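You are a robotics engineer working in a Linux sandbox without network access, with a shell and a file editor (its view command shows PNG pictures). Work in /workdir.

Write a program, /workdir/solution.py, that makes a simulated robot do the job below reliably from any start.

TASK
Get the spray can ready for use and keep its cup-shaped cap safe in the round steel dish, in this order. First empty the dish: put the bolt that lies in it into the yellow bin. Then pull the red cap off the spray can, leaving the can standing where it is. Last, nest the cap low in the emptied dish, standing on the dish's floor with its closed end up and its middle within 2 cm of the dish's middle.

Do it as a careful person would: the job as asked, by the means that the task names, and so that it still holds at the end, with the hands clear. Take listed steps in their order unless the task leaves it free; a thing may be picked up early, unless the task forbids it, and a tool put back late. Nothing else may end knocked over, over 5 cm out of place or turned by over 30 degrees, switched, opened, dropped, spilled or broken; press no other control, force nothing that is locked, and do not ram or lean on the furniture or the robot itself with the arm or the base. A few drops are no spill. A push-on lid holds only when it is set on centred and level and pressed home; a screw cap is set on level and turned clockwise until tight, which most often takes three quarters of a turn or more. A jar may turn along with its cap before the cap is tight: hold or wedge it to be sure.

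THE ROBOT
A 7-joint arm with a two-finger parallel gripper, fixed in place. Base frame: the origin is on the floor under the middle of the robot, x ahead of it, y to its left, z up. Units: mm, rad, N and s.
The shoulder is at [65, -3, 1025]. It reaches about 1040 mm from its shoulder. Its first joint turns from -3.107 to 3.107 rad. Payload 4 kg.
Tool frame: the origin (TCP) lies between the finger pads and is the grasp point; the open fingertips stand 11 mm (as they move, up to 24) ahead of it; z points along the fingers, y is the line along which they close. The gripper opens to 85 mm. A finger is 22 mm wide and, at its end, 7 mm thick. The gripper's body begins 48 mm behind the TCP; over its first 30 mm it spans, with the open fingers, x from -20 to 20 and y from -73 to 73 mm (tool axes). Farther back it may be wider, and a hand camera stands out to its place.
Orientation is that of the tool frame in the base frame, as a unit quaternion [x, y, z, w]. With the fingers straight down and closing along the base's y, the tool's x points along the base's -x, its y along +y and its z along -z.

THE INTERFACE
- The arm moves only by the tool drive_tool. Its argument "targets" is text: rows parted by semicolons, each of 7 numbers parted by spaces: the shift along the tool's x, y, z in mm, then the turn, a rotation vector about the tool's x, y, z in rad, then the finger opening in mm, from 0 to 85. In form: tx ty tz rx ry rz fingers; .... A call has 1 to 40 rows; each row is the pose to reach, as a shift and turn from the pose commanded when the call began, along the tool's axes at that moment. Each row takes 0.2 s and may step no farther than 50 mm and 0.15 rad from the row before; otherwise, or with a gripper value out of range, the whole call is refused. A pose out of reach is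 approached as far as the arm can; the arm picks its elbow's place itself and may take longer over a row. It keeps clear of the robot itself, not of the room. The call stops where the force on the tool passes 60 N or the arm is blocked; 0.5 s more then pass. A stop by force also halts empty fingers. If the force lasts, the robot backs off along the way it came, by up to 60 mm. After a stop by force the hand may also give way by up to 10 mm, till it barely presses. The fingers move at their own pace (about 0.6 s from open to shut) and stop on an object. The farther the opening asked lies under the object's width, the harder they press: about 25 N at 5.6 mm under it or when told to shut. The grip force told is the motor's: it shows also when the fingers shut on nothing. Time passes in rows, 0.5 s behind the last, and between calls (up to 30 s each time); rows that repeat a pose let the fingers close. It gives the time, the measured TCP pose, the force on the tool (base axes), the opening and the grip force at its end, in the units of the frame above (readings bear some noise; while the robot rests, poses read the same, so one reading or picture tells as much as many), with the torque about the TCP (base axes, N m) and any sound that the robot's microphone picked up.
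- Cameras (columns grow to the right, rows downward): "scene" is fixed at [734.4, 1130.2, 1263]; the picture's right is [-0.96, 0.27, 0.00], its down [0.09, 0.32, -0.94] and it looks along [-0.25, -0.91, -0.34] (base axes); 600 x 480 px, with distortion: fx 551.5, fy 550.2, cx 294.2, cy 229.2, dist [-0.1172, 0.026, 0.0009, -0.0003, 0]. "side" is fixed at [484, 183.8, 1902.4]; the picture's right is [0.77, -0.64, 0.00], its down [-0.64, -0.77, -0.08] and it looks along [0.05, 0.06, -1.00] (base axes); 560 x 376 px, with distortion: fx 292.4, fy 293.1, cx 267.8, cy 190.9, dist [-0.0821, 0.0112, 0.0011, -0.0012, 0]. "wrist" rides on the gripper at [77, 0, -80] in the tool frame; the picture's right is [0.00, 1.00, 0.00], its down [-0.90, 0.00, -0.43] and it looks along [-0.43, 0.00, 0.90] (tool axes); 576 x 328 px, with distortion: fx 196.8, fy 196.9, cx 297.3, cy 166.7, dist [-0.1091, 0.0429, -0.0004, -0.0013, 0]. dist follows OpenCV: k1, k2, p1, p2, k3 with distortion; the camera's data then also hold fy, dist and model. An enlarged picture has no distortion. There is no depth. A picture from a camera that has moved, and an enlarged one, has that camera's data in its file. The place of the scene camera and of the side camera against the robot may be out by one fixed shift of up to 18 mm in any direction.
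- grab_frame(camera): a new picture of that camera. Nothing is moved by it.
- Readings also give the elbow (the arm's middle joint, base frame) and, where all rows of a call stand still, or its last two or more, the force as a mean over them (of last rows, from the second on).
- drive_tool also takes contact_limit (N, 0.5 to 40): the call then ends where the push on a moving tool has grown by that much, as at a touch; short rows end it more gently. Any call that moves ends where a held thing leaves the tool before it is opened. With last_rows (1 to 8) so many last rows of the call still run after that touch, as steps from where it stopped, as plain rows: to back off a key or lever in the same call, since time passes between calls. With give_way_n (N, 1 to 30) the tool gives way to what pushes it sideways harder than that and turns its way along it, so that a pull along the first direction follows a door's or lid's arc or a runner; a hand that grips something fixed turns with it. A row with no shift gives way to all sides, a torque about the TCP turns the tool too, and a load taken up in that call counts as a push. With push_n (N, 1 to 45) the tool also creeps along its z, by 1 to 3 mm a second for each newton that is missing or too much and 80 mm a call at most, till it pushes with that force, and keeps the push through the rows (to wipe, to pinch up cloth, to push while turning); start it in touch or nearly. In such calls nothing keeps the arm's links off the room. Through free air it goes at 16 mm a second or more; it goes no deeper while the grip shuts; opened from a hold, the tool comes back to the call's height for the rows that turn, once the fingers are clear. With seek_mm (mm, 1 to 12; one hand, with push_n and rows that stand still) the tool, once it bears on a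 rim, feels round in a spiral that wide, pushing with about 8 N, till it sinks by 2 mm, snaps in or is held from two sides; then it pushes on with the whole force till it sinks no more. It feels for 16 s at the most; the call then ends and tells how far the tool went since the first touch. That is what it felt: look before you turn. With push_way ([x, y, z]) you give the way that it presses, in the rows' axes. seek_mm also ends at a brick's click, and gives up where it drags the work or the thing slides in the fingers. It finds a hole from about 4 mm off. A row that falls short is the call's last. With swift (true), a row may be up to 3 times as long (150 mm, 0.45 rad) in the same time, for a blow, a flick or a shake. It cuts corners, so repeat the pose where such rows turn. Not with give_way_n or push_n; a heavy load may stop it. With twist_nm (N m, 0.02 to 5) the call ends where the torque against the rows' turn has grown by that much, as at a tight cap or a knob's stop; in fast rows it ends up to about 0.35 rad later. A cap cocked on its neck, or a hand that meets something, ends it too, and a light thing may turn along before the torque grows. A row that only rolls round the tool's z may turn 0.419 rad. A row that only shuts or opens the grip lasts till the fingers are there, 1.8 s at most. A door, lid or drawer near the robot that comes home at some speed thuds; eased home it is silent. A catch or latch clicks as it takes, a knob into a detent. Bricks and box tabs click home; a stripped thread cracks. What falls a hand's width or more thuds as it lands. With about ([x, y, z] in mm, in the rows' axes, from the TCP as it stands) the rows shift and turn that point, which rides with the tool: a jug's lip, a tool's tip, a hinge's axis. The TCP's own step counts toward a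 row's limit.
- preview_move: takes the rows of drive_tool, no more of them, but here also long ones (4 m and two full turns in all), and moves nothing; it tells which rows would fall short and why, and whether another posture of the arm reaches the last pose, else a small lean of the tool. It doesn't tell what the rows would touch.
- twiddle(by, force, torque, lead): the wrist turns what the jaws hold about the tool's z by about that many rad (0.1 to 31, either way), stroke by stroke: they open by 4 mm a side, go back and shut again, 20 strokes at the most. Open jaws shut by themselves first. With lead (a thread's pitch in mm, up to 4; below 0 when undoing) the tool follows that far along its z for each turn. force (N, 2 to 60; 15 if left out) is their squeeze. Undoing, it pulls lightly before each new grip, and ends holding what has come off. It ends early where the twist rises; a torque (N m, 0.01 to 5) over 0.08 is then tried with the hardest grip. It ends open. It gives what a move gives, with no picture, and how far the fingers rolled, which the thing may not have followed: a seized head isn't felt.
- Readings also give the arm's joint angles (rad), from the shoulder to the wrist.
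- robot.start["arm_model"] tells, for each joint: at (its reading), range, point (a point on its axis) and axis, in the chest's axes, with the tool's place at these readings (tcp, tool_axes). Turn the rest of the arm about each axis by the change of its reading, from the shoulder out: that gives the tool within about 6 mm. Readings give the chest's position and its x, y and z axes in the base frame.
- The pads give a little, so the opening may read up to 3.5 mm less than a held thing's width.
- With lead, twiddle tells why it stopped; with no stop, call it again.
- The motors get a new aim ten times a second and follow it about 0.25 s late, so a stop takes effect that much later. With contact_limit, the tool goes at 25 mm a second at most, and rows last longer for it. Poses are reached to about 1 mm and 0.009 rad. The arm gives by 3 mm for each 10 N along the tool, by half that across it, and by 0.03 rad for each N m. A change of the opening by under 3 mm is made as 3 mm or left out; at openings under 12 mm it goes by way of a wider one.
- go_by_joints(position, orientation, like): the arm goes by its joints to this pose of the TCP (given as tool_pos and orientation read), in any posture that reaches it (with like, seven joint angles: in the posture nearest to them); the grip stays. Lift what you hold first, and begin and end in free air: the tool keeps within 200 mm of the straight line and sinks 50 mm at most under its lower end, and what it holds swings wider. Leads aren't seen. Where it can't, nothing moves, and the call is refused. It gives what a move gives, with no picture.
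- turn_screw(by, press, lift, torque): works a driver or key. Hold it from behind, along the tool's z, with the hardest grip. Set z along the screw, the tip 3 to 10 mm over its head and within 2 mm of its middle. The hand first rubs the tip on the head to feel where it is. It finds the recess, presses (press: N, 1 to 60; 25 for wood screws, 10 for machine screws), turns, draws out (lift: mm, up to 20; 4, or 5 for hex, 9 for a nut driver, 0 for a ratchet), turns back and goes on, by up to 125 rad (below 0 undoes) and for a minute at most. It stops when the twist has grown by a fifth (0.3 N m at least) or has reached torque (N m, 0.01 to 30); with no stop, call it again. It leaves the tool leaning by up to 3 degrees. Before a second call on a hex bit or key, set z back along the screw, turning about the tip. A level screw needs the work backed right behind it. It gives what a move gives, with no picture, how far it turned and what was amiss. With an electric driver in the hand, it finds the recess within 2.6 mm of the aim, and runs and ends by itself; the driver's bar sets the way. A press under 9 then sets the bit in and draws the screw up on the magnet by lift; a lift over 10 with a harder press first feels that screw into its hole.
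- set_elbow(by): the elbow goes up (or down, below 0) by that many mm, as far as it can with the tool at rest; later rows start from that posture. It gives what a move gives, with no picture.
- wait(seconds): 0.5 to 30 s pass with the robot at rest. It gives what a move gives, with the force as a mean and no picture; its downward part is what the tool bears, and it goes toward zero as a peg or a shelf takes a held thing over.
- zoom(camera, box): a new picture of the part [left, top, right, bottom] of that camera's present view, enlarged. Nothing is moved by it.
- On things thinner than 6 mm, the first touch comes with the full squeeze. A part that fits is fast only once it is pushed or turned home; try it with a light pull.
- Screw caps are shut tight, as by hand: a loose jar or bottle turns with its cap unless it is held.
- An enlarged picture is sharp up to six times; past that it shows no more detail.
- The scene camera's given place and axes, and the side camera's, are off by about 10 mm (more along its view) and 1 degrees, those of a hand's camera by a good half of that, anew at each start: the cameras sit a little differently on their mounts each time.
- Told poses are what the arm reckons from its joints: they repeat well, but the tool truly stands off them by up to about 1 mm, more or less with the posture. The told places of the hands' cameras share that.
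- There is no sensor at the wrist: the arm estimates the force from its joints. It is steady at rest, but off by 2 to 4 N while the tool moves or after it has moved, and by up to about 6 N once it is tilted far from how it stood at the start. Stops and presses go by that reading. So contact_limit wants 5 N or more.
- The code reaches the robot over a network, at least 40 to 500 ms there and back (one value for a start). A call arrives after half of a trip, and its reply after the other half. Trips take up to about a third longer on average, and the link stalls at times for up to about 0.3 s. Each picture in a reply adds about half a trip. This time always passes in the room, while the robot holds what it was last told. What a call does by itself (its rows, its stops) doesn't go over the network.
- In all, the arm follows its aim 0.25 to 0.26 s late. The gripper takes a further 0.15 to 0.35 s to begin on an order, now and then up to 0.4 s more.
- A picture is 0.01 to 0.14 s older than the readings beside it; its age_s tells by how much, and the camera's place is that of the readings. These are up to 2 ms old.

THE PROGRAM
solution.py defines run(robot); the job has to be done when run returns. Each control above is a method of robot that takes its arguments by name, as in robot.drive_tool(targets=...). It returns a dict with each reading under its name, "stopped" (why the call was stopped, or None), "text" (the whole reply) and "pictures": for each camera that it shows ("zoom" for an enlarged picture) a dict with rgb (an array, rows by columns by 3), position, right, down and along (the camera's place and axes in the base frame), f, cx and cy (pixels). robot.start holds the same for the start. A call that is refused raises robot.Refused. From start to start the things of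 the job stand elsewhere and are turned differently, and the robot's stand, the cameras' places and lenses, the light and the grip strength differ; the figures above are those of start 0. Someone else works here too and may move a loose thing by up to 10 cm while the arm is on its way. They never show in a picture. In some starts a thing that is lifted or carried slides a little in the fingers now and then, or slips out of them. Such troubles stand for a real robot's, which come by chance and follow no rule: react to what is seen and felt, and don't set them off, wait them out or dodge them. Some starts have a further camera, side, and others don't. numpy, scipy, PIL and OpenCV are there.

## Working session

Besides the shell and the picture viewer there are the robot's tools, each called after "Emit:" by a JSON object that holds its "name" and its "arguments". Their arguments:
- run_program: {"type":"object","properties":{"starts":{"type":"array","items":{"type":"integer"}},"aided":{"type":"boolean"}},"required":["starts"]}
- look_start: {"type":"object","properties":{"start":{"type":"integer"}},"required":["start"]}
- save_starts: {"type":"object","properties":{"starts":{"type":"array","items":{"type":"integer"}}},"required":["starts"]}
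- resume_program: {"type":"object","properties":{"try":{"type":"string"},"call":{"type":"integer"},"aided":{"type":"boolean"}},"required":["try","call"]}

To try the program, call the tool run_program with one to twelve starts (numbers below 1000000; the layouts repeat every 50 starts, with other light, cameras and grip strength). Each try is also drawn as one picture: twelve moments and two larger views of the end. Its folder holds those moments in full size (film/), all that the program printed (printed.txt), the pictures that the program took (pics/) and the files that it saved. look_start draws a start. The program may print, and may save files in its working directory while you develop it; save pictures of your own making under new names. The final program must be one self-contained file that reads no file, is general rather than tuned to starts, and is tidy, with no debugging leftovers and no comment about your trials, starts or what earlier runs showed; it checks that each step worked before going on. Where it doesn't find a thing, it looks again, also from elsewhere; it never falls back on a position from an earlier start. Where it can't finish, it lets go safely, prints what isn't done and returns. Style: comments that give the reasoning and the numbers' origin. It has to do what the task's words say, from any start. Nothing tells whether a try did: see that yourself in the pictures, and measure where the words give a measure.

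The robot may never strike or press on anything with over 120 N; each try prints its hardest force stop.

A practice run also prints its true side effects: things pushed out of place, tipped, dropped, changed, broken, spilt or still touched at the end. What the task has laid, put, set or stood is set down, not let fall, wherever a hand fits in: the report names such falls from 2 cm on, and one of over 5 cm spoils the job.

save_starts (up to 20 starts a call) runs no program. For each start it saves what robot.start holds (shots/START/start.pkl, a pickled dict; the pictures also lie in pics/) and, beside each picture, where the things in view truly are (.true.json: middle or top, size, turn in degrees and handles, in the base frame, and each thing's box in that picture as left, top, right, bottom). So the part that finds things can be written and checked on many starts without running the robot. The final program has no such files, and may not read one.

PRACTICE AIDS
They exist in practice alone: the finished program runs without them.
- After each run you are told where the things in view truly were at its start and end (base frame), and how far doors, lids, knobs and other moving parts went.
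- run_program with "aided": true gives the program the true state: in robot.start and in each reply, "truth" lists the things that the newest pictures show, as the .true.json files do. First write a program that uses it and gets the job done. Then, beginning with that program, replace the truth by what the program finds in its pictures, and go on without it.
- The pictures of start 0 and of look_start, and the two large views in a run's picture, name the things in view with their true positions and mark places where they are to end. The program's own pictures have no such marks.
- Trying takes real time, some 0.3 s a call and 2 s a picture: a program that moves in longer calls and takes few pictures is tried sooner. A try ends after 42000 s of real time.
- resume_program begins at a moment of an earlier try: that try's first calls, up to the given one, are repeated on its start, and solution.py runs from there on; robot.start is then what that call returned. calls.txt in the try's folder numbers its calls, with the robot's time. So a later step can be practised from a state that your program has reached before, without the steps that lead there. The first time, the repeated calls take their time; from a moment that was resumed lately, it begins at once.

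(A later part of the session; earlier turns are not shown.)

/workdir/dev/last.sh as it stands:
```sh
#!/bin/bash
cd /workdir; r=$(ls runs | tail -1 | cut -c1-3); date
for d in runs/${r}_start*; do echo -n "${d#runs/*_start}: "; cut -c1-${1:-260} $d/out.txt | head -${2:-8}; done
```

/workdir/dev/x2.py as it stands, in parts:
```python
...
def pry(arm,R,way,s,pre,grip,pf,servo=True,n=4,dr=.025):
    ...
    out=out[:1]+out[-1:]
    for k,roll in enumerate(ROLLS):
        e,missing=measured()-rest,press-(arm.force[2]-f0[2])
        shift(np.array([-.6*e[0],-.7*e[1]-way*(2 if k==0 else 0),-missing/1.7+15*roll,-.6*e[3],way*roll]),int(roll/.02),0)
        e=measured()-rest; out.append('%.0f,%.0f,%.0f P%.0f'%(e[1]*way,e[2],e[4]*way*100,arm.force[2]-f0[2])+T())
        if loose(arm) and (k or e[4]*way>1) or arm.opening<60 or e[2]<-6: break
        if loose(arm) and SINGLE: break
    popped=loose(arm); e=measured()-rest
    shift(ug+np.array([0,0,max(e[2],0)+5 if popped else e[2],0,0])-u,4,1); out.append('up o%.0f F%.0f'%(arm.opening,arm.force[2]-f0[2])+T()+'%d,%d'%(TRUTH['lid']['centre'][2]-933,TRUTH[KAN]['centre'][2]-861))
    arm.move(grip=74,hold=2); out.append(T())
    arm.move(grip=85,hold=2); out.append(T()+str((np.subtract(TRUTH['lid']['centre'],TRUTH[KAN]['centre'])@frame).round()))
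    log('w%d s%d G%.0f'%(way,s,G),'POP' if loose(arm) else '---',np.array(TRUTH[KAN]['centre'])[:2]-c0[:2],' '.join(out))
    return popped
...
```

```bash
cd /workdir; sed -n 300,570p src/d_job.py; cat src/z_debug.py
```

```text
                    arm.move(arm.p + UP)
                    arm.fingers(arm.opening + 12)
                    arm.go(at(arm.p, above))
                    return
                arm.go(at(arm.p, above))
            self.locate_bin()
        raise Failed("the hand did not get down into the bin")

    # -- step 2: the cap off the can

    def cap_hand(self):
        """Tool axes for the cap: 40 degrees of tilt, or more where the can stands far out."""
        def merit(option):
            R = hand(bearing(self.can) + option[0], option[1])
            margin = min(ease(at(self.can, z) - back * R[:, 2], R) for z, back in ((SEAM + 15, 0), (SEAM + 75, 0), (SEAM + 35, 70)))
            return 10 * min(margin, 0.08) - 0.2 * abs(option[0] + 0.01) - abs(option[1] - 0.7)

        swing, tilt = max(((s, t) for s in np.arange(-1.5, 1.51, 0.1) for t in np.arange(0.7, 1.1, 0.04)), key=merit)
        return hand(bearing(self.can) + swing, tilt)

    def sight_cap(self, span):
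        """Measure the cap on the can from close by. False if it is not within that span."""
        seen = find_capped_can(self.look(at(self.can, CAN_TOP - 10), 55), self.can, span)
        if seen is not None:
            self.can = seen
        return seen is not None

    def approach_cap(self):
        """Bring the open fingers just over the cap, looking on the way. Returns the tool axes."""
        arm = self.arm
        for _ in range(4):
            R = self.cap_hand()
            self.rise()
            arm.grip = 85.0
            arm.swing(in_reach(at(self.can, SEAM + 45) - 115 * R[:, 2], R), R)
            if self.sight_cap(20):
                arm.go(at(self.can, SEAM + 35) - 55 * R[:, 2])
                if self.sight_cap(12):
                    return R
            if not self.locate_can():
                break
        raise Failed("the cap was not found on the can")

    def cap_is_loose(self):
        """The cap pops as it comes off its seat, and snaps if it goes back on."""
        heard = " ".join(self.arm.sounds)
        return heard.rfind("pop") > heard.rfind("snap")

    def pry(self, R, way, grip):
        """Pop the cap off its seat with one hand.

        A straight pull would lift the can, which weighs under 4 N. So the tilted pads take the cap
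        with their lowest corners on the can's shoulder just under the seam, and press down on the
        can. Rolling the hand then shears the pads: one keeps the can down, the other lifts the cap.
        """
        arm = self.arm
        side = R[:, 1]
        ahead = np.cross(UP, side)
        frame = np.column_stack([ahead, side, UP])
        sin, cos = R[2, 0], -R[2, 2]
        back, below = 4.0, 4.5
        corner = max((back * sin - fingertip(2 * CAP_RADIUS)) / cos, (-11 - back * cos) / sin)

        def seat():
            return at(self.can, SEAM - below - corner) - back * ahead

        def pose(u):
            return origin + frame @ u[:3], turn(side * u[3] + ahead * u[4]) @ R

        def measured():
            r = rotvec(arm.R @ R.T)
            return np.array([*((arm.p - origin) @ frame), r @ side, r @ ahead])

        def shift(change, rows, hold=0):
            nonlocal u
            if arm.follow([pose(u + change * min(1, k / rows)) for k in range(1, rows + hold + 1)]):
                arm.follow([pose(u + change)] * 3)
            u = u + change

        def press_and_roll(roll, rows=3, hold=0):
            e, missing = measured() - rest, press - (arm.force[2] - unloaded)
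            shift(np.array([-0.6 * e[0], -0.7 * e[1] - way * roll * 20, -missing / 1.7, -0.6 * e[3], way * roll]), rows, hold)

        if arm.move(seat(), R, contact_limit=8) or not self.sight_cap(6):
            return
        origin = seat()
        arm.move(origin, hold=1)
        arm.move(grip=grip, hold=4)
        u, rest, unloaded = np.zeros(5), measured(), arm.force[2]
        press = 0.45 * arm.reply["grasp_force"]
        for _ in range(3):
            if press - (arm.force[2] - unloaded) < 1.5:
                break
            press_and_roll(0, 1, 2)
        for _ in range(6):
            press_and_roll(0.03)
            if self.cap_is_loose():
                for _ in range(3):
                    press_and_roll(0.025)
                break
        e = measured()
        if self.cap_is_loose():
            shift(np.array([0, 0, e[2], 0, e[4]]) - u, 3, 1)
            arm.move(grip=arm.opening + 5, hold=3)
            arm.move(origin, R, hold=1)
        else:
            shift(np.array([0, 0, e[2] - 2, 0, 0]) - u, 4, 1)
        arm.move(grip=85, hold=2)

    def lift_cap(self, R):
        """Take the loose cap by its wall and lift it clear. False if the can would come along."""
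        arm = self.arm
        self.sight_cap(25)
        grasp = at(self.can, SEAM + CAP_HOLD) - 3 * np.cross(UP, R[:, 1])
        arm.move(grasp, R, hold=1)
        if arm.take(2 * CAP_RADIUS):
            unloaded = arm.force[2]
            arm.move(grasp + 12 * UP, hold=3)
            if self.cap_is_loose() and arm.force[2] - unloaded > -3:
                self.cap_is_off, self.can = True, at(self.can, NOZZLE_TOP)
                arm.go(grasp + (NOZZLE_TOP - SEAM + 15) * UP, step=12)
                return True
            arm.move(grasp, step=5)
        arm.fingers(85)
        return False

    def uncap(self):
        """Ends with the cap in the hand, over the can."""
        for attempt in range(6):
            R = self.approach_cap()
            if not self.cap_is_loose():
                self.pry(R, (-1) ** attempt, 62 if attempt < 2 else 0)
            if self.cap_is_loose() and self.lift_cap(R):
                return
            self.arm.go(at(self.can, SEAM + 30) - 80 * R[:, 2], R)
        raise Failed("the cap did not come off")

    # -- step 3: the cap into the dish

    def dish_hand(self, start, R, height):
        """The tool axes R, turned about the vertical to suit the dish and the way there; with their merit."""
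        def plan(angle):
            low = at(self.dish, DISH_FLOOR + height), turn(UP * angle) @ R
            return self.merit(*low, 82) + self.way_merit(start, (low[0] + 50 * UP, low[1])), low[1]

        return max(map(plan, np.arange(-12, 12) * np.pi / 12), key=lambda option: option[0])

    def nest_cap(self):
        """Carry the cap from the can to the dish, making sure on arrival that the dish is still there."""
        arm = self.arm
        for _ in range(3):
            R = self.dish_hand(arm.aim, arm.aim[1], CAP_HOLD)[1]
            for back in (0, 90):        # the cap hides the dish if that has been moved toward the hand
                self.carry(at(self.dish, DISH_RIM + 50) - back * np.cross(UP, R[:, 1]), R, 45)
                seen = find_dish(self.look(), self.dish, 120, 0.17 if back == 0 else 0.25)
                if seen is not None:
                    self.dish = seen
                    if self.set_in_dish(R, CAP_HOLD, 45):
                        return
                    break
        raise Failed("the cap did not get down into the dish")

    def search_cap(self, around):
        """Find the cap that is off the can, and which way its closed end faces."""
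        for place in self.places_to_search(around, (self.dish[1] - 250, self.can[1] + 200), 250):
            self.stand_over(place, 450)
            cap = find_fallen_cap(self.look(), place, 260, self.floor_at)
            if cap:
                self.stand_over(cap.place, 370)
                view = self.look(cap.place, 70)
                cap = find_fallen_cap(view, cap.place, 40, self.floor_at)
            if cap:
                axis = cap.axis
                if axis[2] == 0:        # on its side: look aslant at the end that faces the robot
                    axis = -axis * np.sign(axis @ heading(bearing(cap.place)))
                    self.stand_over(cap.place, 450, np.arctan2(-axis[1], -axis[0]), 0.5)
                    view = self.look(cap.place, 60)
                return Fallen(cap.place, -axis if is_hollow(view, cap.place, axis) else axis)
        raise Failed("the cap was not found")

    def cap_grasps(self, cap):
        """Ways to take the loose cap, best first: merit, tool pose, and tool axes to set it down with.

        Tipping the hand by a right angle about the pads turns the cap from its back onto its side,
        or from there upright. These tilts keep both the camera and the palm off the ledge.
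        """
        tilts = [(t, t) for t in (0, 0.35, 0.7, 0.95)] + [(-0.65, np.pi / 2 - 0.65), (np.pi / 2 - 0.65, -0.65)]
        azimuths = np.arange(24) * np.pi / 12 if cap.axis[2] else np.arctan2(cap.axis[1], cap.axis[0]) + np.array([0, np.pi])
        options = []
        for azimuth, (first, last), higher in itertools.product(azimuths, tilts, (4, 13)):
            p, R, final = cap.place + higher * UP, hand(azimuth, first), hand(azimuth, last)
            upright = (final @ R.T @ cap.axis)[2]
            cost = 0.1 * abs(first) + 0.04 * higher + 0.03 * abs(wrap(azimuth - bearing(p)))
            options.append((self.merit(p, R, 82) + 1.5 * (upright - 1) - cost, p, R, final))
        return sorted(options, key=lambda option: -option[0])

    def fetch_cap(self, cap):
        """Bring a fallen or ill-placed cap to the dish's middle, and as near to upright as one grasp can."""
        arm, plans = self.arm, []
        for merit, p, R, final in self.cap_grasps(cap)[:6]:
            for angle in np.arange(-12, 12) * np.pi / 12:
                Q = turn(UP * angle) @ final
                axis = np.round(Q @ R.T @ cap.axis, 6)
                laid = Fallen(at(self.dish, DISH_FLOOR + (CAP_HEIGHT / 2 if axis[2] else CAP_RADIUS)), axis)
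                low = laid.place + Q @ R.T @ (p - cap.place)
                total = merit + self.merit(low, Q, 82) + self.way_merit((p + 50 * UP, R), (low + 50 * UP, Q))
                if not axis[2]:         # on its side, it should lie handy for the next grasp
                    total += 0.5 * self.cap_grasps(laid)[0][0]
                plans.append((total, p, R, Q, low[2] - DISH_FLOOR))
        _, p, R, Q, height = max(plans, key=lambda plan: plan[0])
        self.hover(in_reach(at(p, CAN_TOP + 30), R), R)
        arm.move(at(p, p[2] + 60), grip=82, contact_limit=10)
        if apart(arm.p, p) < 5:
            arm.move(p, contact_limit=6)
        if arm.p[2] < p[2] + 10 and arm.take(2 * CAP_RADIUS):
            if not self.set_in_dish(Q, height, 45):
                raise Failed("the cap did not get down into the dish")
        else:
            arm.fingers(85)

    def keep_cap(self):
        """Steps 2 and 3. After each go, the can and the cap are looked at, and what is amiss is put right."""
        capped, around = not self.cap_is_off, self.dish
        for _ in range(14):
            try:
                if capped:
                    self.uncap()
                    self.nest_cap()
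                    around = self.dish
                self.rise()
                self.arm.grip = 85.0
                capped = self.locate_can()
                self.cap_is_off = not capped
                if capped:
                    continue
                self.locate_dish()
                cap = self.search_cap(around)
                if cap.axis[2] > 0 and apart(cap.place, self.dish) < 13:       # 20 asked, less the measuring error
                    self.cap_nested = True
                    return
                self.fetch_cap(cap)
                around = self.arm.p
            except Dropped:
                capped, around = False, self.arm.p
        raise Failed("the cap could not be nested in the dish")


def run(robot):
    """After a surprise the robot lets go, looks at everything afresh and goes on, a few times at most."""
    job, troubles = Job(robot), []
    while len(troubles) < 5 and len(set(troubles)) > len(troubles) - 2:
        try:
            job.survey()
            if not job.bolt_in_bin:
                job.empty_dish()
            job.keep_cap()
            print("Done: the bolt lies in the bin, the can stands open, and the cap is nested in the dish.")
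            return
        except (Failed, robot.Refused) as trouble:
            print("Trouble:", trouble)
            troubles.append(str(trouble))
            job.let_go()
    steps = (("the bolt is not in the bin", job.bolt_in_bin), ("the cap is not off the can", job.cap_is_off),
             ("the cap is not nested in the dish", job.cap_nested))
    print("Not done:", "; ".join(step for step, done in steps if not done))


# ---- development only
import pickle as _pk, sys as _sys, traceback as _tb
np.set_printoptions(precision=1,suppress=True,linewidth=220)
TRUTH={}; _L=[]; _O=[]; AXIS=[UP]
def log(*x): _O.append(' '.join(str(v) for v in x))
def note(*x): log('   NOTE',*[round(float(v),2) if isinstance(v,(float,np.floating)) else v for v in x])
def _where():
    f=_sys._getframe(2); s=[]
    while f and f.f_code.co_name not in('run','_run0'):
        n=f.f_code.co_name
        if n not in('follow','move','go','<listcomp>','g','_look'): s.append(n)
        f=f.f_back
    return s
class _Spy:
    def __init__(s,r): s.r=r; s.start=r.start; s.Refused=r.Refused; s.n=0; s.tr(r.start)
    def tr(s,rep):
        for t in rep.get('truth',[]) or []:
            o=TRUTH.get(t['name']); k='centre' if 'centre' in t else 'top'
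            if o and np.linalg.norm(np.array(o[k][:2])-t[k][:2])>20 and t['name'] in('parts bin','parts dish','penetrating oil can'): log('   MOVED',t['name'],o[k],t[k],o.get('yaw'),t.get('yaw'))
            TRUTH[t['name']]=t
    def __getattr__(s,name):
        def g(**kw):
            w=_where()
            try: rep=getattr(s.r,name)(**kw)
            except s.r.Refused as e: log('REFUSED',name,w,e); raise
            s.n+=1; s.tr(rep)
            if name=='zoom':
                J=_J[0]; log(s.n,'zoom','/'.join(w[1:3]))
                _L.append(dict(n=s.n,tag='/'.join(w[1:4]),pic={k:v for k,v in rep['pictures']['zoom'].items() if k!='rgb'},p=J.arm.p,R=J.arm.R,opening=J.arm.opening,mount=J.mount.copy(),cast=J.cast.copy(),truth=dict(TRUTH),box=kw['box'],cam=kw['camera'],axis=AXIS[0].copy(),known=dict(dish=J.dish,can=J.can,bin=J.bin and tuple(J.bin))))
            else:
                tt=lambda n:'%s/%s'%([int(v) for v in TRUTH[n]['centre']],TRUTH[n]['tilt']) if n in TRUTH else ''
                log(s.n,'%.0fs'%rep['time_s'],'/'.join(w[:2]),np.array(rep['tool_pos']),'F',np.array(rep.get('mean force',rep['contact_force'])),'o',rep['opening'],rep['grasp_force'],'j',np.array(rep['joint angles']),
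                    *(('b',tt('bolt')) if 'empty_dish' in w else ('l',tt('lid'),'c',tt('penetrating oil can'))),*[l for l in rep['text'].split('\n') if l.startswith('heard')],('STOP '+rep['stopped'][:60]) if rep['stopped'] else '')
            return rep
        return g
_J=[]; _i0=Job.__init__
def _i1(s,r): _J.append(s); _i0(s,r)
Job.__init__=_i1
_run0=run
def run(robot):
    try: _run0(_Spy(robot))
    except Exception: log(_tb.format_exc()); print('CRASH',_tb.format_exc()[-400:])
    finally:
        open('out.txt','w').write('\n'.join(_O)+'\n'); _pk.dump(_L,open('log.pkl','wb'))
```

```bash
cd /workdir; cat src/b_view.py src/c_see.py
```

```text
# ---------------------------------------------------------------- seeing

Lying = namedtuple("Lying", "place azimuth")     # a long thing's middle and the way its axis points
Fallen = namedtuple("Fallen", "place axis")      # the loose cap's middle and the way its closed end faces


class View:
    """An enlarged (so undistorted) picture of the hand camera, with the mount's error taken out."""

    def __init__(self, picture, p, R, opening, mount, cast):
        self.rgb = picture["rgb"] / cast.astype(np.float32)
        self.p, self.R, self.opening = p, R, opening
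        self.eye = np.array(picture["position"]) + R @ mount[:3]
        self.axes = turn(R @ mount[3:]) @ np.column_stack([picture[k] for k in ("right", "down", "along")])
        self.f, self.centre = picture["f"], np.array([picture["cx"], picture["cy"]])

    def pixels(self, points):
        d = (np.asarray(points) - self.eye) @ self.axes
        return self.f * d[..., :2] / np.maximum(d[..., 2:], 1.0) + self.centre

    def points(self, pixels, z):
        """Where the rays through the pixels meet the level z."""
        rays = ((np.asarray(pixels, float) - self.centre) / self.f) @ self.axes[:, :2].T + self.axes[:, 2]
        return self.eye + rays * (z - self.eye[2]) / np.minimum(rays[..., 2:], -0.05)

    def mm_per_pixel(self, point):
        return (point - self.eye) @ self.axes[:, 2] / self.f

    def mask(self, corners):
        """The pixels covered by the convex body with these corners."""
        hull = cv2.convexHull(np.clip(self.pixels(corners), -9999, 9999).astype(np.int32))
        return cv2.fillConvexPoly(np.zeros(self.rgb.shape[:2], np.uint8), hull, 1) > 0

    def hand_mask(self):
        """The pixels covered by the fingers, their links and the palm, with a margin."""
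        inner, tip = self.opening / 2 - 1.5, fingertip(self.opening) + 1.5
        parts = [[(12, side * y, z) for y in (inner, inner + 16) for z in (tip, tip - 45)] for side in (1, -1)]
        parts.append([(20, side * y, z) for side in (1, -1) for y, z in ((inner + 32, tip - 42), (80, -60), (80, -95))])
        return np.any([self.mask(self.p + np.vstack([part, np.multiply(part, [-1, 1, 1])]) @ self.R.T)
                       for part in parts], axis=0)


def sample(image, pixels):
    return ndimage.map_coordinates(image, [pixels[..., 1], pixels[..., 0]], order=1, mode="nearest")


def circle(radius, z=0.0, count=48):
    angles = np.linspace(0, 2 * np.pi, count, endpoint=False)
    return np.column_stack([radius * np.cos(angles), radius * np.sin(angles), np.full(count, z)])


# Edges of a wide open finger, from its pad's face: start, end, the way to the lighter side, samples.
PAD_EDGES = (((11, 1.4, -25), (11, 1.4, 6), (0, 1, 0), 12),             # light carrier and dark pad
             ((11, 6.5, -25), (11, 6.5, -8), (0, -1, 0), 8),            # light carrier and dark link
             ((7.3, 2.4, -26.4), (7.3, 5.5, -26.4), (1, 0, 0), 6),      # the carrier's rear end
             ((-11, 0, -12), (-11, 0, 7), (-1, 0, 0), 9),               # the pad's far edge, before the floor
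             ((-6.7, 0, 11.3), (6.7, 0, 11.3), (0, 0, 1), 9))           # the pad's tip


def find_mount(view):
    """The camera's shift and turn on its mount (tool axes) that lay PAD_EDGES on both fingers."""
    points = np.vstack([np.linspace(a, b, n) for a, b, _, n in PAD_EDGES]) + [0, view.opening / 2, 0]
    lighter = np.vstack([np.tile(way, (n, 1)) for _, _, way, n in PAD_EDGES])
    points, lighter = (np.vstack([v, v * [1, -1, 1]]) for v in (points, lighter))
    scale = view.mm_per_pixel(view.p)

    def contrast(image, shifts, rotation, width):
        def pixels(q):
            return view.pixels(view.eye + (view.p - view.eye + (q - shifts[:, None]) @ view.R.T) @ turn(view.R @ rotation))

        on = pixels(points)
        aside = pixels(points + 0.1 * lighter) - on
        aside *= width / scale / np.linalg.norm(aside, axis=-1, keepdims=True)
        return np.tanh(2 * (sample(image, on + aside) - sample(image, on - aside))).mean(axis=1)

    def blurred(width):
        return cv2.GaussianBlur(np.log(view.rgb.mean(axis=2) + 15), (0, 0), max(0.6, 0.7 * width / scale))

    shifts = np.mgrid[-18:19:1.5, -15:16:1.5, -27:28:1.5].reshape(3, -1).T
    x = np.append(shifts[np.argmax(contrast(blurred(1.2), shifts, np.zeros(3), 1.2))], np.zeros(3))
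    for width in (1.0, 0.5):            # the turn is counted in 0.01 rad, about its usual size
        image = blurred(width)
        fit = optimize.minimize(lambda x: 1e-3 * x[3:] @ x[3:] - contrast(image, x[None, :3], x[3:] / 100, width)[0],
                                x, options={"eps": 0.01, "maxiter": 60})
        x = fit.x
    return x / [1, 1, 1, 100, 100, 100] if fit.fun < -0.5 else None     # a true fit has a contrast near 0.7


# Coloured things are found by their outline: the hull of the thing's shape is laid on it.

def find_cast(view):
    """The camera's colour cast, from the nearly grey parts of the picture: ledge and floor."""
    tints = (view.rgb / np.maximum(view.rgb.mean(axis=2, keepdims=True), 1)).reshape(-1, 3)
    return np.median(tints[np.ptp(tints, axis=1) < 0.4], axis=0)


def colours(view):
    """Hue (0 for red, 0.47 for the orange mat, 0.75 for the bin), strength and depth of the warm colours."""
    r, g, b = cv2.GaussianBlur(view.rgb, (0, 0), 1.0).transpose(2, 0, 1)
    depth = r - np.minimum(g, b)
    return (g - b) / np.maximum(r - b, 1), depth / (r + 15), depth


def yellow_blobs(view):
    hue, strength, _ = colours(view)
    return blobs(view, (hue > 0.65) & (hue < 1.1) & (strength > 0.31), 1500)


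def red_blobs(view):
    """All that is red, and then only the deeper red: the dish mirrors the cap in a dull one."""
    hue, strength, depth = colours(view)
    red = (hue > -0.5) & (hue < 0.18) & (strength > 0.27)
    if red.any():
        for share in (0, 0.35, 0.5, 0.65):
            yield from blobs(view, red & (depth > share * np.percentile(depth[red], 95)), 200)


def hull_distance(pixels, corners):
    """Distance of the pixels from the convex hull of the corners, below zero inside."""
    hull = corners[cv2.convexHull(corners.astype(np.float32), returnPoints=False)[:, 0]]
    edges = np.roll(hull, -1, axis=0) - hull
    normals = edges[:, ::-1] * [1, -1] / np.maximum(np.linalg.norm(edges, axis=1, keepdims=True), 1e-9)
    return np.max(pixels @ normals.T - np.sum(hull * normals, axis=1), axis=1)


def blobs(view, mask, least):
    """The hull of each patch of the mask, largest first, with the free part of its outline.

    Where a patch meets the picture's border or the black hand, or is hollowed, its
    outline is that of whatever covers it and tells nothing of its own shape.
    """
    mask = cv2.morphologyEx(mask.astype(np.uint8), cv2.MORPH_OPEN, np.ones((3, 3), np.uint8))
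    covered = cv2.dilate((view.hand_mask() & (mask == 0)).astype(np.uint8), np.ones((5, 5), np.uint8))
    covered[:3] = covered[-3:] = covered[:, :3] = covered[:, -3:] = 1
    contours = cv2.findContours(mask, cv2.RETR_LIST, cv2.CHAIN_APPROX_NONE)[0]
    for contour in sorted(contours, key=lambda c: cv2.contourArea(c, oriented=True))[:6]:
        points = contour[:, 0]
        if -cv2.contourArea(contour, oriented=True) >= least:       # a hole's area has the other sign
            outline = points[(covered[points[:, 1], points[:, 0]] == 0) & (hull_distance(points, points) > -2)]
            if len(outline) > 20:
                yield cv2.convexHull(contour), outline[::len(outline) // 120 + 1].astype(float)


def fit_outline(view, hull, outline, shape, guesses):
    """Best (x, y, azimuth) of a shape, the mean misfit in mm, and how well the two overlap."""
    def corners(x):
        return shape @ turn(UP * x[2]).T + at(x, 0)

    best = min((optimize.least_squares(lambda x: hull_distance(outline, view.pixels(corners(x))), guess,
                                       loss="soft_l1", x_scale=[1, 1, 0.02], max_nfev=30)
                for guess in guesses), key=lambda fit: fit.cost)
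    model, seen = view.mask(corners(best.x)), cv2.fillConvexPoly(np.zeros(view.rgb.shape[:2], np.uint8), hull, 1) > 0
    misfit = np.mean(np.abs(best.fun)) * view.mm_per_pixel(corners(best.x).mean(axis=0))
    return best.x, misfit, np.sum(seen & model) / np.sum(seen | model)


# The bin's corners; it is drawn in by 5 mm toward its foot.
BIN_SHAPE = np.array([(a * (BIN_HALF_LENGTH - inset), b * (BIN_HALF_WIDTH - inset), z)
                      for a in (1, -1) for b in (1, -1) for inset, z in ((6, LEDGE), (1, BIN_RIM))])

# The cap's red face about its middle, closed end up; the edge of that end is rounded.
CAP_SHAPE = np.vstack([circle(radius, CAP_HEIGHT / 2 - depth)
                       for radius, depth in ((27.7, 0), (31.4, 3), (31.9, 7), (31.6, CAP_HEIGHT + 1))])


def find_bin(view):
    for hull, outline in yellow_blobs(view):
        middle = view.points(hull[:, 0].mean(axis=0), LEDGE + 70)
        guesses = [at(middle, azimuth) for azimuth in np.arange(8) * np.pi / 8]
        x, misfit, overlap = fit_outline(view, hull, outline, BIN_SHAPE, guesses)
        note("bin", x, misfit, overlap)
        if misfit < 4 and overlap > 0.8:
            return Lying(at(x, LEDGE), x[2])
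    return None


def bin_is_at(view, known):
    """Whether the yellow outline still lies where the known place puts it."""
    corners = view.pixels(BIN_SHAPE @ turn(UP * known.azimuth).T + at(known.place, 0))
    for _, outline in yellow_blobs(view):
        misfit = np.percentile(np.abs(hull_distance(outline, corners)), 75) * view.mm_per_pixel(at(known.place, BIN_RIM))
        note("bin_is_at", misfit)
        return misfit < 5
    return False


def find_capped_can(view, near, span):
    """The cap's top on the can. The limits let a cap pass that sits loose and askew."""
    for hull, outline in red_blobs(view):
        middle = view.points(hull[:, 0].mean(axis=0), CAN_TOP - 15)
        if apart(middle, near) < span + 30:
            x, misfit, overlap = fit_outline(view, hull, outline, CAP_SHAPE + UP * (SEAM + CAP_HEIGHT / 2), [at(middle, 0)])
            note("capped", x, misfit, overlap)
            if misfit < 2.5 and overlap > 0.72 and apart(x, near) < span:
                return at(x, CAN_TOP)
    return None


def find_fallen_cap(view, near, span, floor_at):
    """The cap off the can, standing or on its side. Its outline does not tell which end is which."""
    on_side = CAP_SHAPE @ turn([0, np.pi / 2, 0]).T
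    for hull, outline in red_blobs(view):
        middle = view.points(hull[:, 0].mean(axis=0), DISH_FLOOR + 25)
        if apart(middle, near) > span:
            continue
        floor, fits = floor_at(middle), []
        for shape, z, azimuths in ((CAP_SHAPE, floor + CAP_HEIGHT / 2, [0]), (on_side, floor + CAP_RADIUS, np.arange(4) * np.pi / 4)):
            x, misfit, overlap = fit_outline(view, hull, outline, shape + UP * z, [at(middle, a) for a in azimuths])
            note("fallen", x, misfit, overlap)
            fits.append((misfit, overlap, Fallen(at(x, z), UP if shape is CAP_SHAPE else heading(x[2]))))
        misfit, overlap, cap = min(fits, key=lambda fit: fit[0])
        if misfit < 2.5 and overlap > 0.82:
            return cap
    return None


def is_hollow(view, middle, axis):
    """Whether the cap's end that faces along the axis is the open one, which is dark within."""
    across = np.linalg.svd(axis[None])[2][1:]
    rings = view.pixels([middle + axis * CAP_HEIGHT / 2 + circle(radius)[:, :2] @ across for radius in range(2, 35)])
    light = sample(view.rgb[..., 0], rings)
    inner, rim = light[:23], (light * (sample(colours(view)[1], rings) > 0.3))[26:].max(axis=0)
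    note("hollow", axis, np.median(inner) / np.median(rim), np.percentile(inner, 10) / np.percentile(inner, 90))
    if axis[2]:                         # from above, a closed end is as light as its rim, a hollow half as light
        return np.median(inner) < 0.7 * np.median(rim)
    return np.percentile(inner, 10) < 0.5 * np.percentile(inner, 90)        # from aside, its roof shades it


# Steel things have no colour of their own. They are found by their edges, in the
# picture laid flat on their level.

def flat_grid(middle, half, step):
    """A square of places round the middle, as complex numbers x + iy."""
    ticks = np.arange(-round(half / step), round(half / step) + 1) * step
    return middle[0] + ticks[None, :] + 1j * (middle[1] + ticks[:, None])


def flatten(view, image, grid, z):
    """The image as it lies on the grid's places at the level z; NaN where the picture ends."""
    pixels = view.pixels(np.stack([grid.real, grid.imag, np.full(grid.shape, z)], axis=-1)).astype(np.float32)
    return cv2.remap(image, pixels[..., 0], pixels[..., 1], cv2.INTER_LINEAR, borderValue=np.nan)


def edge_field(view, grid, z, hidden):
    """Edges on the level z: the size is 0 to 1, the phase twice the direction across the edge.

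    Doubling the direction makes light-to-dark and dark-to-light alike, which reflections call for.
    An edge counts from three times the picture's grain. Also returns where the level can be seen.
    """
    step = abs(grid[0, 1] - grid[0, 0])
    blur = max(0.8, 0.6 * step * view.f / (view.eye[2] - z))
    image = cv2.GaussianBlur(np.log(view.rgb[..., 1:].mean(axis=2) + 25), (0, 0), blur)
    image[hidden] = np.nan
    down, along = np.gradient(flatten(view, image, grid, z))
    seen = np.isfinite(along + down)
    gradient = np.where(seen, along + 1j * down, 0)
    grain = 3 * np.percentile(np.abs(gradient[seen]), 30) if seen.any() else 0
    return gradient ** 2 / (np.abs(gradient) ** 2 + grain ** 2 + 0.035 ** 2), seen


def peak(grid, score, near, span):
    score = np.where(np.abs(grid - complex(near[0], near[1])) <= span, score, -np.inf)
    best = np.unravel_index(np.argmax(score), score.shape)
    return np.array([grid[best].real, grid[best].imag]), score[best]


def find_rings(view, near, span, rings, step):
    """Middle of level circles (radius, z) round one axis, and the share of them that shows as edges."""
    widest = max(radius for radius, _ in rings) + 2 * step
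    grid, offsets = flat_grid(near, span + widest, step), flat_grid((0, 0), widest, step)
    hidden, score = view.hand_mask(), 0
    for radius, z in rings:
        band = np.exp(-((np.abs(offsets) - radius) / step) ** 2)
        field, ring = edge_field(view, grid, z, hidden)[0], band / band.sum() * np.exp(2j * np.angle(offsets))
        for part in (np.real, np.imag):
            score = score + cv2.filter2D(part(field).astype(np.float32), -1, part(ring).astype(np.float32))
    return peak(grid, score / len(rings), near, span)


def find_dish(view, near, span, least):
    """By the inner and outer edge of its rolled rim and the edge of its floor."""
    place, score = find_rings(view, near, span, ((71, DISH_RIM), (DISH_RADIUS, DISH_RIM), (DISH_FLOOR_RADIUS, DISH_FLOOR)), 1.5)
    note("dish", place, score)
    return at(place, DISH_RIM) if score > least else None


def find_bare_can(view, near, span):
    """By the valve's cup, the nozzle on it and the edge of the can's shoulder."""
    place, score = find_rings(view, near, span, ((14.5, LEDGE + 146), (8, LEDGE + 156), (31.5, LEDGE + 124)), 1.0)
    note("bare", place, score)
    return at(place, NOZZLE_TOP) if score > 0.27 else None


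# The bolt's template was fitted to labelled pictures. The bolt in full view scores 1.75 or more;
# cracks, rims and other parts stay under 1.6, and all that is in the bare bin under 1.3.
BOLT_LIKELY, BOLT_SURE = 1.4, 1.62


def find_bolt(view, near, span, floor, dish, least):
    """By a template that is turned all round: a straight, light shank with calm ground beside
    and beyond it, and a wider head at one end."""
    step = 0.8
    grid = flat_grid(near, span + 45, step)
    dish_wall = view.mask(at(dish, 0) + np.vstack([circle(77, DISH_RIM), circle(66, LEDGE)])) & ~(
        view.mask(at(dish, 0) + circle(60, DISH_FLOOR)) & view.mask(at(dish, 0) + circle(68, DISH_RIM)))
    field, seen = edge_field(view, grid, floor + 7, view.hand_mask() | dish_wall)
    lightness = flatten(view, np.log(view.rgb.min(axis=2) + 25), grid, floor + 7)
    layers = np.dstack([np.abs(field) + 0.25 * ~seen, field.real, field.imag, np.nan_to_num(lightness)]).astype(np.float32)

    def zone(layer, x, y, length, width):
        """Mean of a box that lies at x along the bolt, toward its tip, and at y across it."""
        mean = cv2.blur(layer, (int(length / step) | 1, int(width / step) | 1))
        return np.roll(mean, (-round(y / step), -round(x / step)), axis=(0, 1))

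    found, middle = [], complex(near[0], near[1])
    for azimuth in np.arange(48) * np.pi / 24:
        turning = cv2.getRotationMatrix2D((len(grid) // 2,) * 2, np.degrees(azimuth), 1)
        edges, real, imag, light = np.moveaxis(cv2.warpAffine(layers, turning, grid.shape), -1, 0)
        crosswise = real * np.cos(2 * azimuth) + imag * np.sin(2 * azimuth)
        lengthwise = edges - crosswise
        thirds = [zone(lengthwise, x, 0, 16, 11) for x in (-12, 4, 20)]
        gleam = zone(light, 4, 0, 46, 5) - np.maximum(*(zone(light, 4, y, 46, 4) for y in (-7.5, 7.5)))
        shank = 0.6 * np.min(thirds, axis=0) + 0.75 * np.mean(thirds, axis=0) + 0.6 * np.clip(gleam, -0.3, 0.3)
        head = 0.85 * np.minimum(*(zone(edges, -25, y, 9, 4) for y in (-8, 8))) + 0.45 * zone(crosswise, -25, 0, 12, 17)
        beyond = 0.5 * zone(lengthwise, 38, 0, 10, 18) + 0.3 * zone(lengthwise, -40, 0, 10, 20)
        beside = (0.25 * np.maximum(*(zone(edges, -25, y, 10, 6) for y in (-15, 15)))
                  + 0.45 * np.maximum(*(zone(edges, 8, y, 44, 6) for y in (-13, 13))))
        place, score = peak(middle + (grid - middle) * np.exp(1j * azimuth), shank + head - beyond - beside, near, span)
        found.append((score, Lying(at(place, floor), azimuth)))
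    score, bolt = max(found, key=lambda option: option[0])
    note("bolt", bolt.place[:2], bolt.azimuth, score)
    return bolt if score > least else None
```

```bash
cd /workdir; dev/last.sh 330; for d in runs/050_start*; do echo -n "${d#runs/*_start}: "; cut -c1-330 $d/out.txt | head -4; done
```

```text
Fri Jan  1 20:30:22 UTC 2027
0: w1 s8 G24 POP [ 1. -1.]  0,-0,-1|P9 L0 M0.5(0,0) -1,3,12 P9(8,0) POP up o66 F-3(1,1)8,5 (0,0) (0,0)[ 0. -0. 73.]
2: w1 s8 G38 POP [ 5. -1.]  1,-0,-1|P13 L1 M0.2(0,0) 1,2,9 P13(6,0) POP up o66 F-5(0,2)6,3 (6,0) (6,0)[-7. -3. 73.]
22: w1 s8 G28 POP [0. 5.]  0,0,-0|P11 L0 M0.2(0,0) -1,-1,12 P9(10,0) POP up o65 F-0(4,0)10,0 (29,0) (29,0)[18. 10. 71.]
23: w1 s8 G21 POP [ 3. -3.]  0,-0,-0|P8 L1 M0.1(0,0) -1,2,10 P8(6,0) POP up o67 F-3(1,2)7,5 (2,0) (0,0)[-1.  1. 73.]
26: w1 s8 G24 POP [-1.  3.]  POP -0,-0,-1|P9 L1 M0.2(0,0) 0,3,11 P10(6,0) up o67 F-1(0,0)8,0 (0,0) (0,0)[ 0.  0. 73.]
29: w1 s8 G30 POP [ 5. -4.]  0,-0,-1|P11 L1 M0.2(0,0) -1,1,10 P12(6,0) POP up o67 F-3(0,2)6,3 (2,0) (0,0)[ 0.  0. 73.]
3: w1 s8 G21 POP [0. 5.]  0,-0,-0|P8 L0 M0.2(0,0) -1,2,12 P10(8,0) POP up o66 F-1(1,0)9,0 (33,0) (33,0)[21. -4. 72.]
76: w1 s8 G26 POP [ 6. -4.]  0,0,-0|P9 L0 M0.1(1,1) 0,2,11 P9(5,0) POP up o67 F-4(1,2)7,5 (0,0) (0,0)[ 0.  0. 73.]
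0: w1 s8 pre0.08 G22 pf0.45 sv1 POP [-4.  5.  0.]  1,-0,-1|P8 L2 M0.2(0,0) 1,-0,0|P8 L3 M0.4(1,0) POP lev-0,2,8 P7(6,0) P-2(5,1) (18,0) unl open[-11.   7.  73.]16
2: w1 s8 pre0.08 G31 pf0.45 sv1 POP [-3.  7.  0.]  1,-0,-0|P12 L2 M0.2(0,0) 2,-0,0|P12 L3 M0.6(1,1) -0,-1,4|P13 L3 M0.4(2,0) POP lev-1,1,10 P13(5,0) P-1(5,1) (3,1) unl open[ 1. -1. 73.]0
22: w1 s8 pre0.08 G24 pf0.45 sv1 POP [0. 4. 0.]  0,-0,-1|P10 L0 M0.4(0,0) 0,-2,2|P8 L1 M0.0(3,0) POP lev-0,-1,9 P8(8,0) P0(8,0) (1,0) unl open[ 0.  0. 73.]0
23: w1 s8 pre0.08 G19 pf0.45 sv1 POP [-1.  2.  0.]  0,-0,-0|P9 L1 M0.2(0,0) 2,0,1|P10 L0 M0.8(1,1) 1,-1,4|P7 L1 M0.6(2,0) POP lev-1,1,11 P7(5,0) P1(5,0) (0,0) unl open[ 0.  0. 73.]0
26: w1 s8 pre0.08 G35 pf0.45 sv1 --- [-2.  5.  0.]  0,0,-1|P14 L0 M0.6(1,1) -0,-1,1|P14 L1 M0.7(1,0) POP lev4,-0,6 P12(3,2) SNAP P0(3,3) (3,3) unl open[ 0.  0. 72.]0
29: w1 s8 pre0.08 G28 pf0.45 sv1 POP [-1.  8.  0.]  0,0,-1|P12 L1 M0.2(0,0) -0,-1,2|P11 L2 M0.3(1,0) POP lev-0,1,9 P11(5,0) P-1(5,2) (5,0) unl open[ 3.  5. 73.]5
3: w1 s8 pre0.08 G34 pf0.45 sv1 POP [0. 5. 0.]  0,0,-0|P15 L1 M0.4(0,0) 2,0,1|P17 L2 M0.6(1,1) 3,1,2|P18 L5 M1.2(2,2) -1,1,6|P15 L5 M0.5(4,0) POP lev-1,3,13 P13(8,0) P1(8,0) (6,1) unl open[-6.  4. 73.]6
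5: w1 s8 pre0.08 G27 pf0.45 sv1 POP [-1.  3.  0.]  0,0,0|P12 L-0 M0.4(0,0) 0,-0,2|P11 L-0 M0.5(1,0) POP lev1,2,8 P11(5,1) P-2(5,1) (1,0) unl open[ 1.  1. 73.]0
```

```bash
cd /workdir; sed -i 's/max(e\[2\],0)+5 if popped/max(e[2],0)+UPBY if popped/' dev/x2.py; ./xp dev/x2.py "UPBY=0.5;ROLLS=(.121,.061);SINGLE=1;BELOW=3;TRIALS=[(1,8,.08,61,.42),(-1,8,.08,57,.45),(1,6,.1,55,.45)]"
```

```text
(no output)
```

Emit:
{"name": "run_program", "arguments": {"starts": [22,3,26,2,72,53,79,55], "aided": true}}

```text
start 22: the program ran to its end; ended at 36 s after 13 calls; force stops 0; side effects: none; picture: runs/052_start22/film.png
truly, at the start (base frame, mm): bolt middle [585.0, 250.0, 803.0], turned -90.0 degrees; parts bin middle [551.0, -226.0, 842.0], turned 62.0 degrees; penetrating oil can middle [610.0, 418.0, 861.0], turned -14.0 degrees; lid middle [610.0, 418.0, 933.0], turned -14.0 degrees; parts dish top [585.0, 250.0, 794.0], turned -90.0 degrees
truly, at the end (base frame, mm): bolt middle [585.0, 250.0, 803.0], turned -90.0 degrees; parts bin middle [551.0, -226.0, 842.0], turned 62.0 degrees; penetrating oil can middle [615.0, 416.0, 861.0], turned -15.0 degrees; lid middle [615.0, 416.0, 934.0], turned -15.0 degrees; parts dish top [585.0, 250.0, 794.0], turned -90.0 degrees; steel parts dish middle [585.0, 250.0, 801.0], turned -90.0 degrees

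start 3: the program ran to its end; ended at 30 s after 12 calls; force stops 0; side effects: none; picture: runs/052_start3/film.png
truly, at the start (base frame, mm): bolt middle [535.0, 150.0, 803.0], turned -90.0 degrees; parts bin middle [500.0, -91.0, 842.0], turned 98.0 degrees; penetrating oil can middle [511.0, 511.0, 861.0], turned 131.0 degrees; lid middle [511.0, 511.0, 933.0], turned 131.0 degrees; parts dish top [535.0, 150.0, 794.0], turned -90.0 degrees; steel parts dish middle [535.0, 150.0, 801.0], turned -90.0 degrees
truly, at the end (base frame, mm): bolt middle [535.0, 150.0, 803.0], turned -90.0 degrees; parts bin middle [500.0, -91.0, 842.0], turned 98.0 degrees; penetrating oil can middle [513.0, 512.0, 861.0], turned 126.0 degrees; lid middle [513.0, 512.0, 934.0], turned 130.0 degrees; parts dish top [535.0, 150.0, 794.0], turned -90.0 degrees; steel parts dish middle [535.0, 150.0, 801.0], turned -90.0 degrees; nipple tray middle [555.0, 870.0, 788.0], turned -90.0 degrees

start 26: the program ran to its end; ended at 26 s after 13 calls; force stops 0; side effects: none; picture: runs/052_start26/film.png
truly, at the start (base frame, mm): bolt middle [585.0, 250.0, 803.0], turned -90.0 degrees; parts bin middle [609.0, -110.0, 842.0], turned 165.0 degrees; penetrating oil can middle [579.0, 586.0, 861.0], turned -57.0 degrees; lid middle [579.0, 586.0, 933.0], turned -57.0 degrees; parts dish top [585.0, 250.0, 794.0], turned -90.0 degrees
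truly, at the end (base frame, mm): bolt middle [585.0, 250.0, 803.0], turned -90.0 degrees; parts bin middle [609.0, -110.0, 842.0], turned 165.0 degrees; penetrating oil can middle [579.0, 587.0, 861.0], turned -60.0 degrees; lid middle [579.0, 587.0, 934.0], turned -58.0 degrees; parts dish top [585.0, 250.0, 794.0], turned -90.0 degrees; steel parts dish middle [585.0, 250.0, 801.0], turned -90.0 degrees; nipple tray middle [605.0, 970.0, 788.0], turned -90.0 degrees

start 2: the program ran to its end; ended at 25 s after 14 calls; force stops 0; side effects: none; picture: runs/052_start2/film.png
truly, at the start (base frame, mm): bolt middle [585.0, 200.0, 803.0], turned -90.0 degrees; parts bin middle [621.0, -24.0, 842.0], turned -179.0 degrees; penetrating oil can middle [604.0, 631.0, 861.0], turned -163.0 degrees; lid middle [604.0, 631.0, 933.0], turned -163.0 degrees; parts dish top [585.0, 200.0, 794.0], turned -90.0 degrees
truly, at the end (base frame, mm): bolt middle [585.0, 200.0, 803.0], turned -90.0 degrees; parts bin middle [621.0, -24.0, 842.0], turned -179.0 degrees; penetrating oil can middle [604.0, 633.0, 861.0], turned -165.0 degrees; lid middle [604.0, 633.0, 934.0], turned -164.0 degrees; parts dish top [585.0, 200.0, 794.0], turned -90.0 degrees; nipple tray middle [605.0, 920.0, 788.0], turned -90.0 degrees; steel parts dish middle [585.0, 200.0, 801.0], turned -90.0 degrees

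start 72: the program ran to its end; ended at 35 s after 13 calls; force stops 0; side effects: none; picture: runs/052_start72/film.png
truly, at the start (base frame, mm): bolt middle [585.0, 250.0, 803.0], turned -90.0 degrees; parts bin middle [551.0, -226.0, 842.0], turned 62.0 degrees; penetrating oil can middle [610.0, 418.0, 861.0], turned -14.0 degrees; lid middle [610.0, 418.0, 933.0], turned -14.0 degrees; parts dish top [585.0, 250.0, 794.0], turned -90.0 degrees
truly, at the end (base frame, mm): bolt middle [585.0, 250.0, 803.0], turned -90.0 degrees; parts bin middle [551.0, -226.0, 842.0], turned 62.0 degrees; penetrating oil can middle [611.0, 419.0, 861.0], turned -14.0 degrees; lid middle [611.0, 419.0, 934.0], turned -11.0 degrees; parts dish top [585.0, 250.0, 794.0], turned -90.0 degrees; steel parts dish middle [585.0, 250.0, 801.0], turned -90.0 degrees

start 53: the program ran to its end; ended at 29 s after 12 calls; force stops 0; side effects: none; picture: runs/052_start53/film.png
truly, at the start (base frame, mm): bolt middle [535.0, 150.0, 803.0], turned -90.0 degrees; parts bin middle [500.0, -91.0, 842.0], turned 98.0 degrees; penetrating oil can middle [511.0, 511.0, 861.0], turned 131.0 degrees; lid middle [511.0, 511.0, 933.0], turned 131.0 degrees; parts dish top [535.0, 150.0, 794.0], turned -90.0 degrees
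truly, at the end (base frame, mm): bolt middle [535.0, 150.0, 803.0], turned -90.0 degrees; parts bin middle [500.0, -91.0, 842.0], turned 98.0 degrees; penetrating oil can middle [514.0, 510.0, 861.0], turned 126.0 degrees; lid middle [514.0, 510.0, 934.0], turned 131.0 degrees; parts dish top [535.0, 150.0, 794.0], turned -90.0 degrees; steel parts dish middle [535.0, 150.0, 801.0], turned -90.0 degrees; nipple tray middle [555.0, 870.0, 788.0], turned -90.0 degrees

start 79: the program ran to its end; ended at 26 s after 13 calls; force stops 0; side effects: none; picture: runs/052_start79/film.png
truly, at the start (base frame, mm): bolt middle [535.0, 200.0, 803.0], turned -90.0 degrees; parts bin middle [506.0, -230.0, 842.0], turned -139.0 degrees; penetrating oil can middle [636.0, 519.0, 861.0], turned -83.0 degrees; lid middle [636.0, 519.0, 933.0], turned -83.0 degrees; parts dish top [535.0, 200.0, 794.0], turned -90.0 degrees; steel parts dish middle [535.0, 200.0, 801.0], turned -90.0 degrees
truly, at the end (base frame, mm): bolt middle [535.0, 200.0, 803.0], turned -90.0 degrees; parts bin middle [506.0, -230.0, 842.0], turned -139.0 degrees; penetrating oil can middle [637.0, 522.0, 861.0], turned -86.0 degrees; lid middle [644.0, 529.0, 935.0], turned -65.0 degrees; parts dish top [535.0, 200.0, 794.0], turned -90.0 degrees; steel parts dish middle [535.0, 200.0, 801.0], turned -90.0 degrees; large brown leaf middle [1021.0, 522.0, 782.0], turned -90.0 degrees; film scrap middle [1034.0, 577.0, 783.0], turned -90.0 degrees; hang tag cord middle [1026.0, 610.0, 782.0]; nipple tray middle [555.0, 920.0, 788.0], turned -90.0 degrees; printed hang tag middle [987.0, 716.0, 780.0], turned -90.0 degrees

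start 55: the program ran to its end; ended at 33 s after 13 calls; force stops 0; side effects: none; picture: runs/052_start55/film.png
truly, at the start (base frame, mm): bolt middle [485.0, 200.0, 803.0], turned -90.0 degrees; parts bin middle [450.0, -66.0, 842.0], turned -141.0 degrees; penetrating oil can middle [426.0, 566.0, 861.0], turned -36.0 degrees; lid middle [426.0, 566.0, 933.0], turned -36.0 degrees; parts dish top [485.0, 200.0, 794.0], turned -90.0 degrees
truly, at the end (base frame, mm): bolt middle [485.0, 200.0, 803.0], turned -90.0 degrees; parts bin middle [450.0, -66.0, 842.0], turned -141.0 degrees; penetrating oil can middle [426.0, 567.0, 861.0], turned -35.0 degrees; lid middle [426.0, 566.0, 934.0], turned -35.0 degrees; parts dish top [485.0, 200.0, 794.0], turned -90.0 degrees; steel parts dish middle [485.0, 200.0, 801.0], turned -90.0 degrees; nipple tray middle [505.0, 920.0, 788.0], turned -90.0 degrees
```

```bash
cd /workdir; dev/last.sh 290
```

```text
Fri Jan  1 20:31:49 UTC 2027
2: w1 s8 G37 POP [0. 2.]  1,-0,-1|P13 L1 M0.3(1,1) -0,2,10 P14(6,0) POP up o66 F-4(0,0)2,0 (0,0) (0,0)[ 0. -0. 73.]
22: w1 s8 G28 POP [ 5. -2.]  0,-0,-1|P11 L2 M0.2(0,0) -0,0,12 P10(9,0) POP up o65 F-4(4,2)5,2 (2,0) (0,0)[ 0.  0. 73.]
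26: w1 s8 G24 POP [0. 1.]  1,-0,-0|P9 L1 M0.4(0,0) -1,2,11 P8(6,0) POP up o66 F-2(1,0)2,0 (0,0) (0,0)[ 0.  0. 73.]
3: w1 s8 G21 POP [2. 1.]  -0,-0,-0|P8 L-1 M0.3(1,1) -0,3,12 P9(8,0) POP up o66 F-3(2,0)4,2 (0,0) (0,0)[ 0.  0. 73.]
53: w1 s8 G22 POP [ 3. -1.]  0,0,-0|P8 L0 M0.4(1,1) 0,2,11 P10(8,0) POP up o66 F-3(2,1)3,0 (0,0) (0,0)[ 0.  0. 73.]
55: w1 s8 G21 POP [0. 1.]  -0,-0,-1|P8 L1 M-0.1(0,0) 0,1,10 P10(5,0) POP up o66 F-3(1,0)1,0 (0,0) (0,0)[-1.  1. 73.]
72: w1 s8 G29 POP [1. 1.]  0,0,-0|P12 L1 M0.1(0,0) -0,2,10 P13(7,0) POP up o66 F-4(1,1)2,0 (0,0) (0,0)[ 0.  0. 73.]
79: w1 s8 G21 POP [1. 3.]  0,0,-0|P8 L1 M0.3(0,0) -1,2,11 P9(7,0) POP up o67 F-0(0,1)3,0 (11,0) (11,0)[10. -2. 74.]
```

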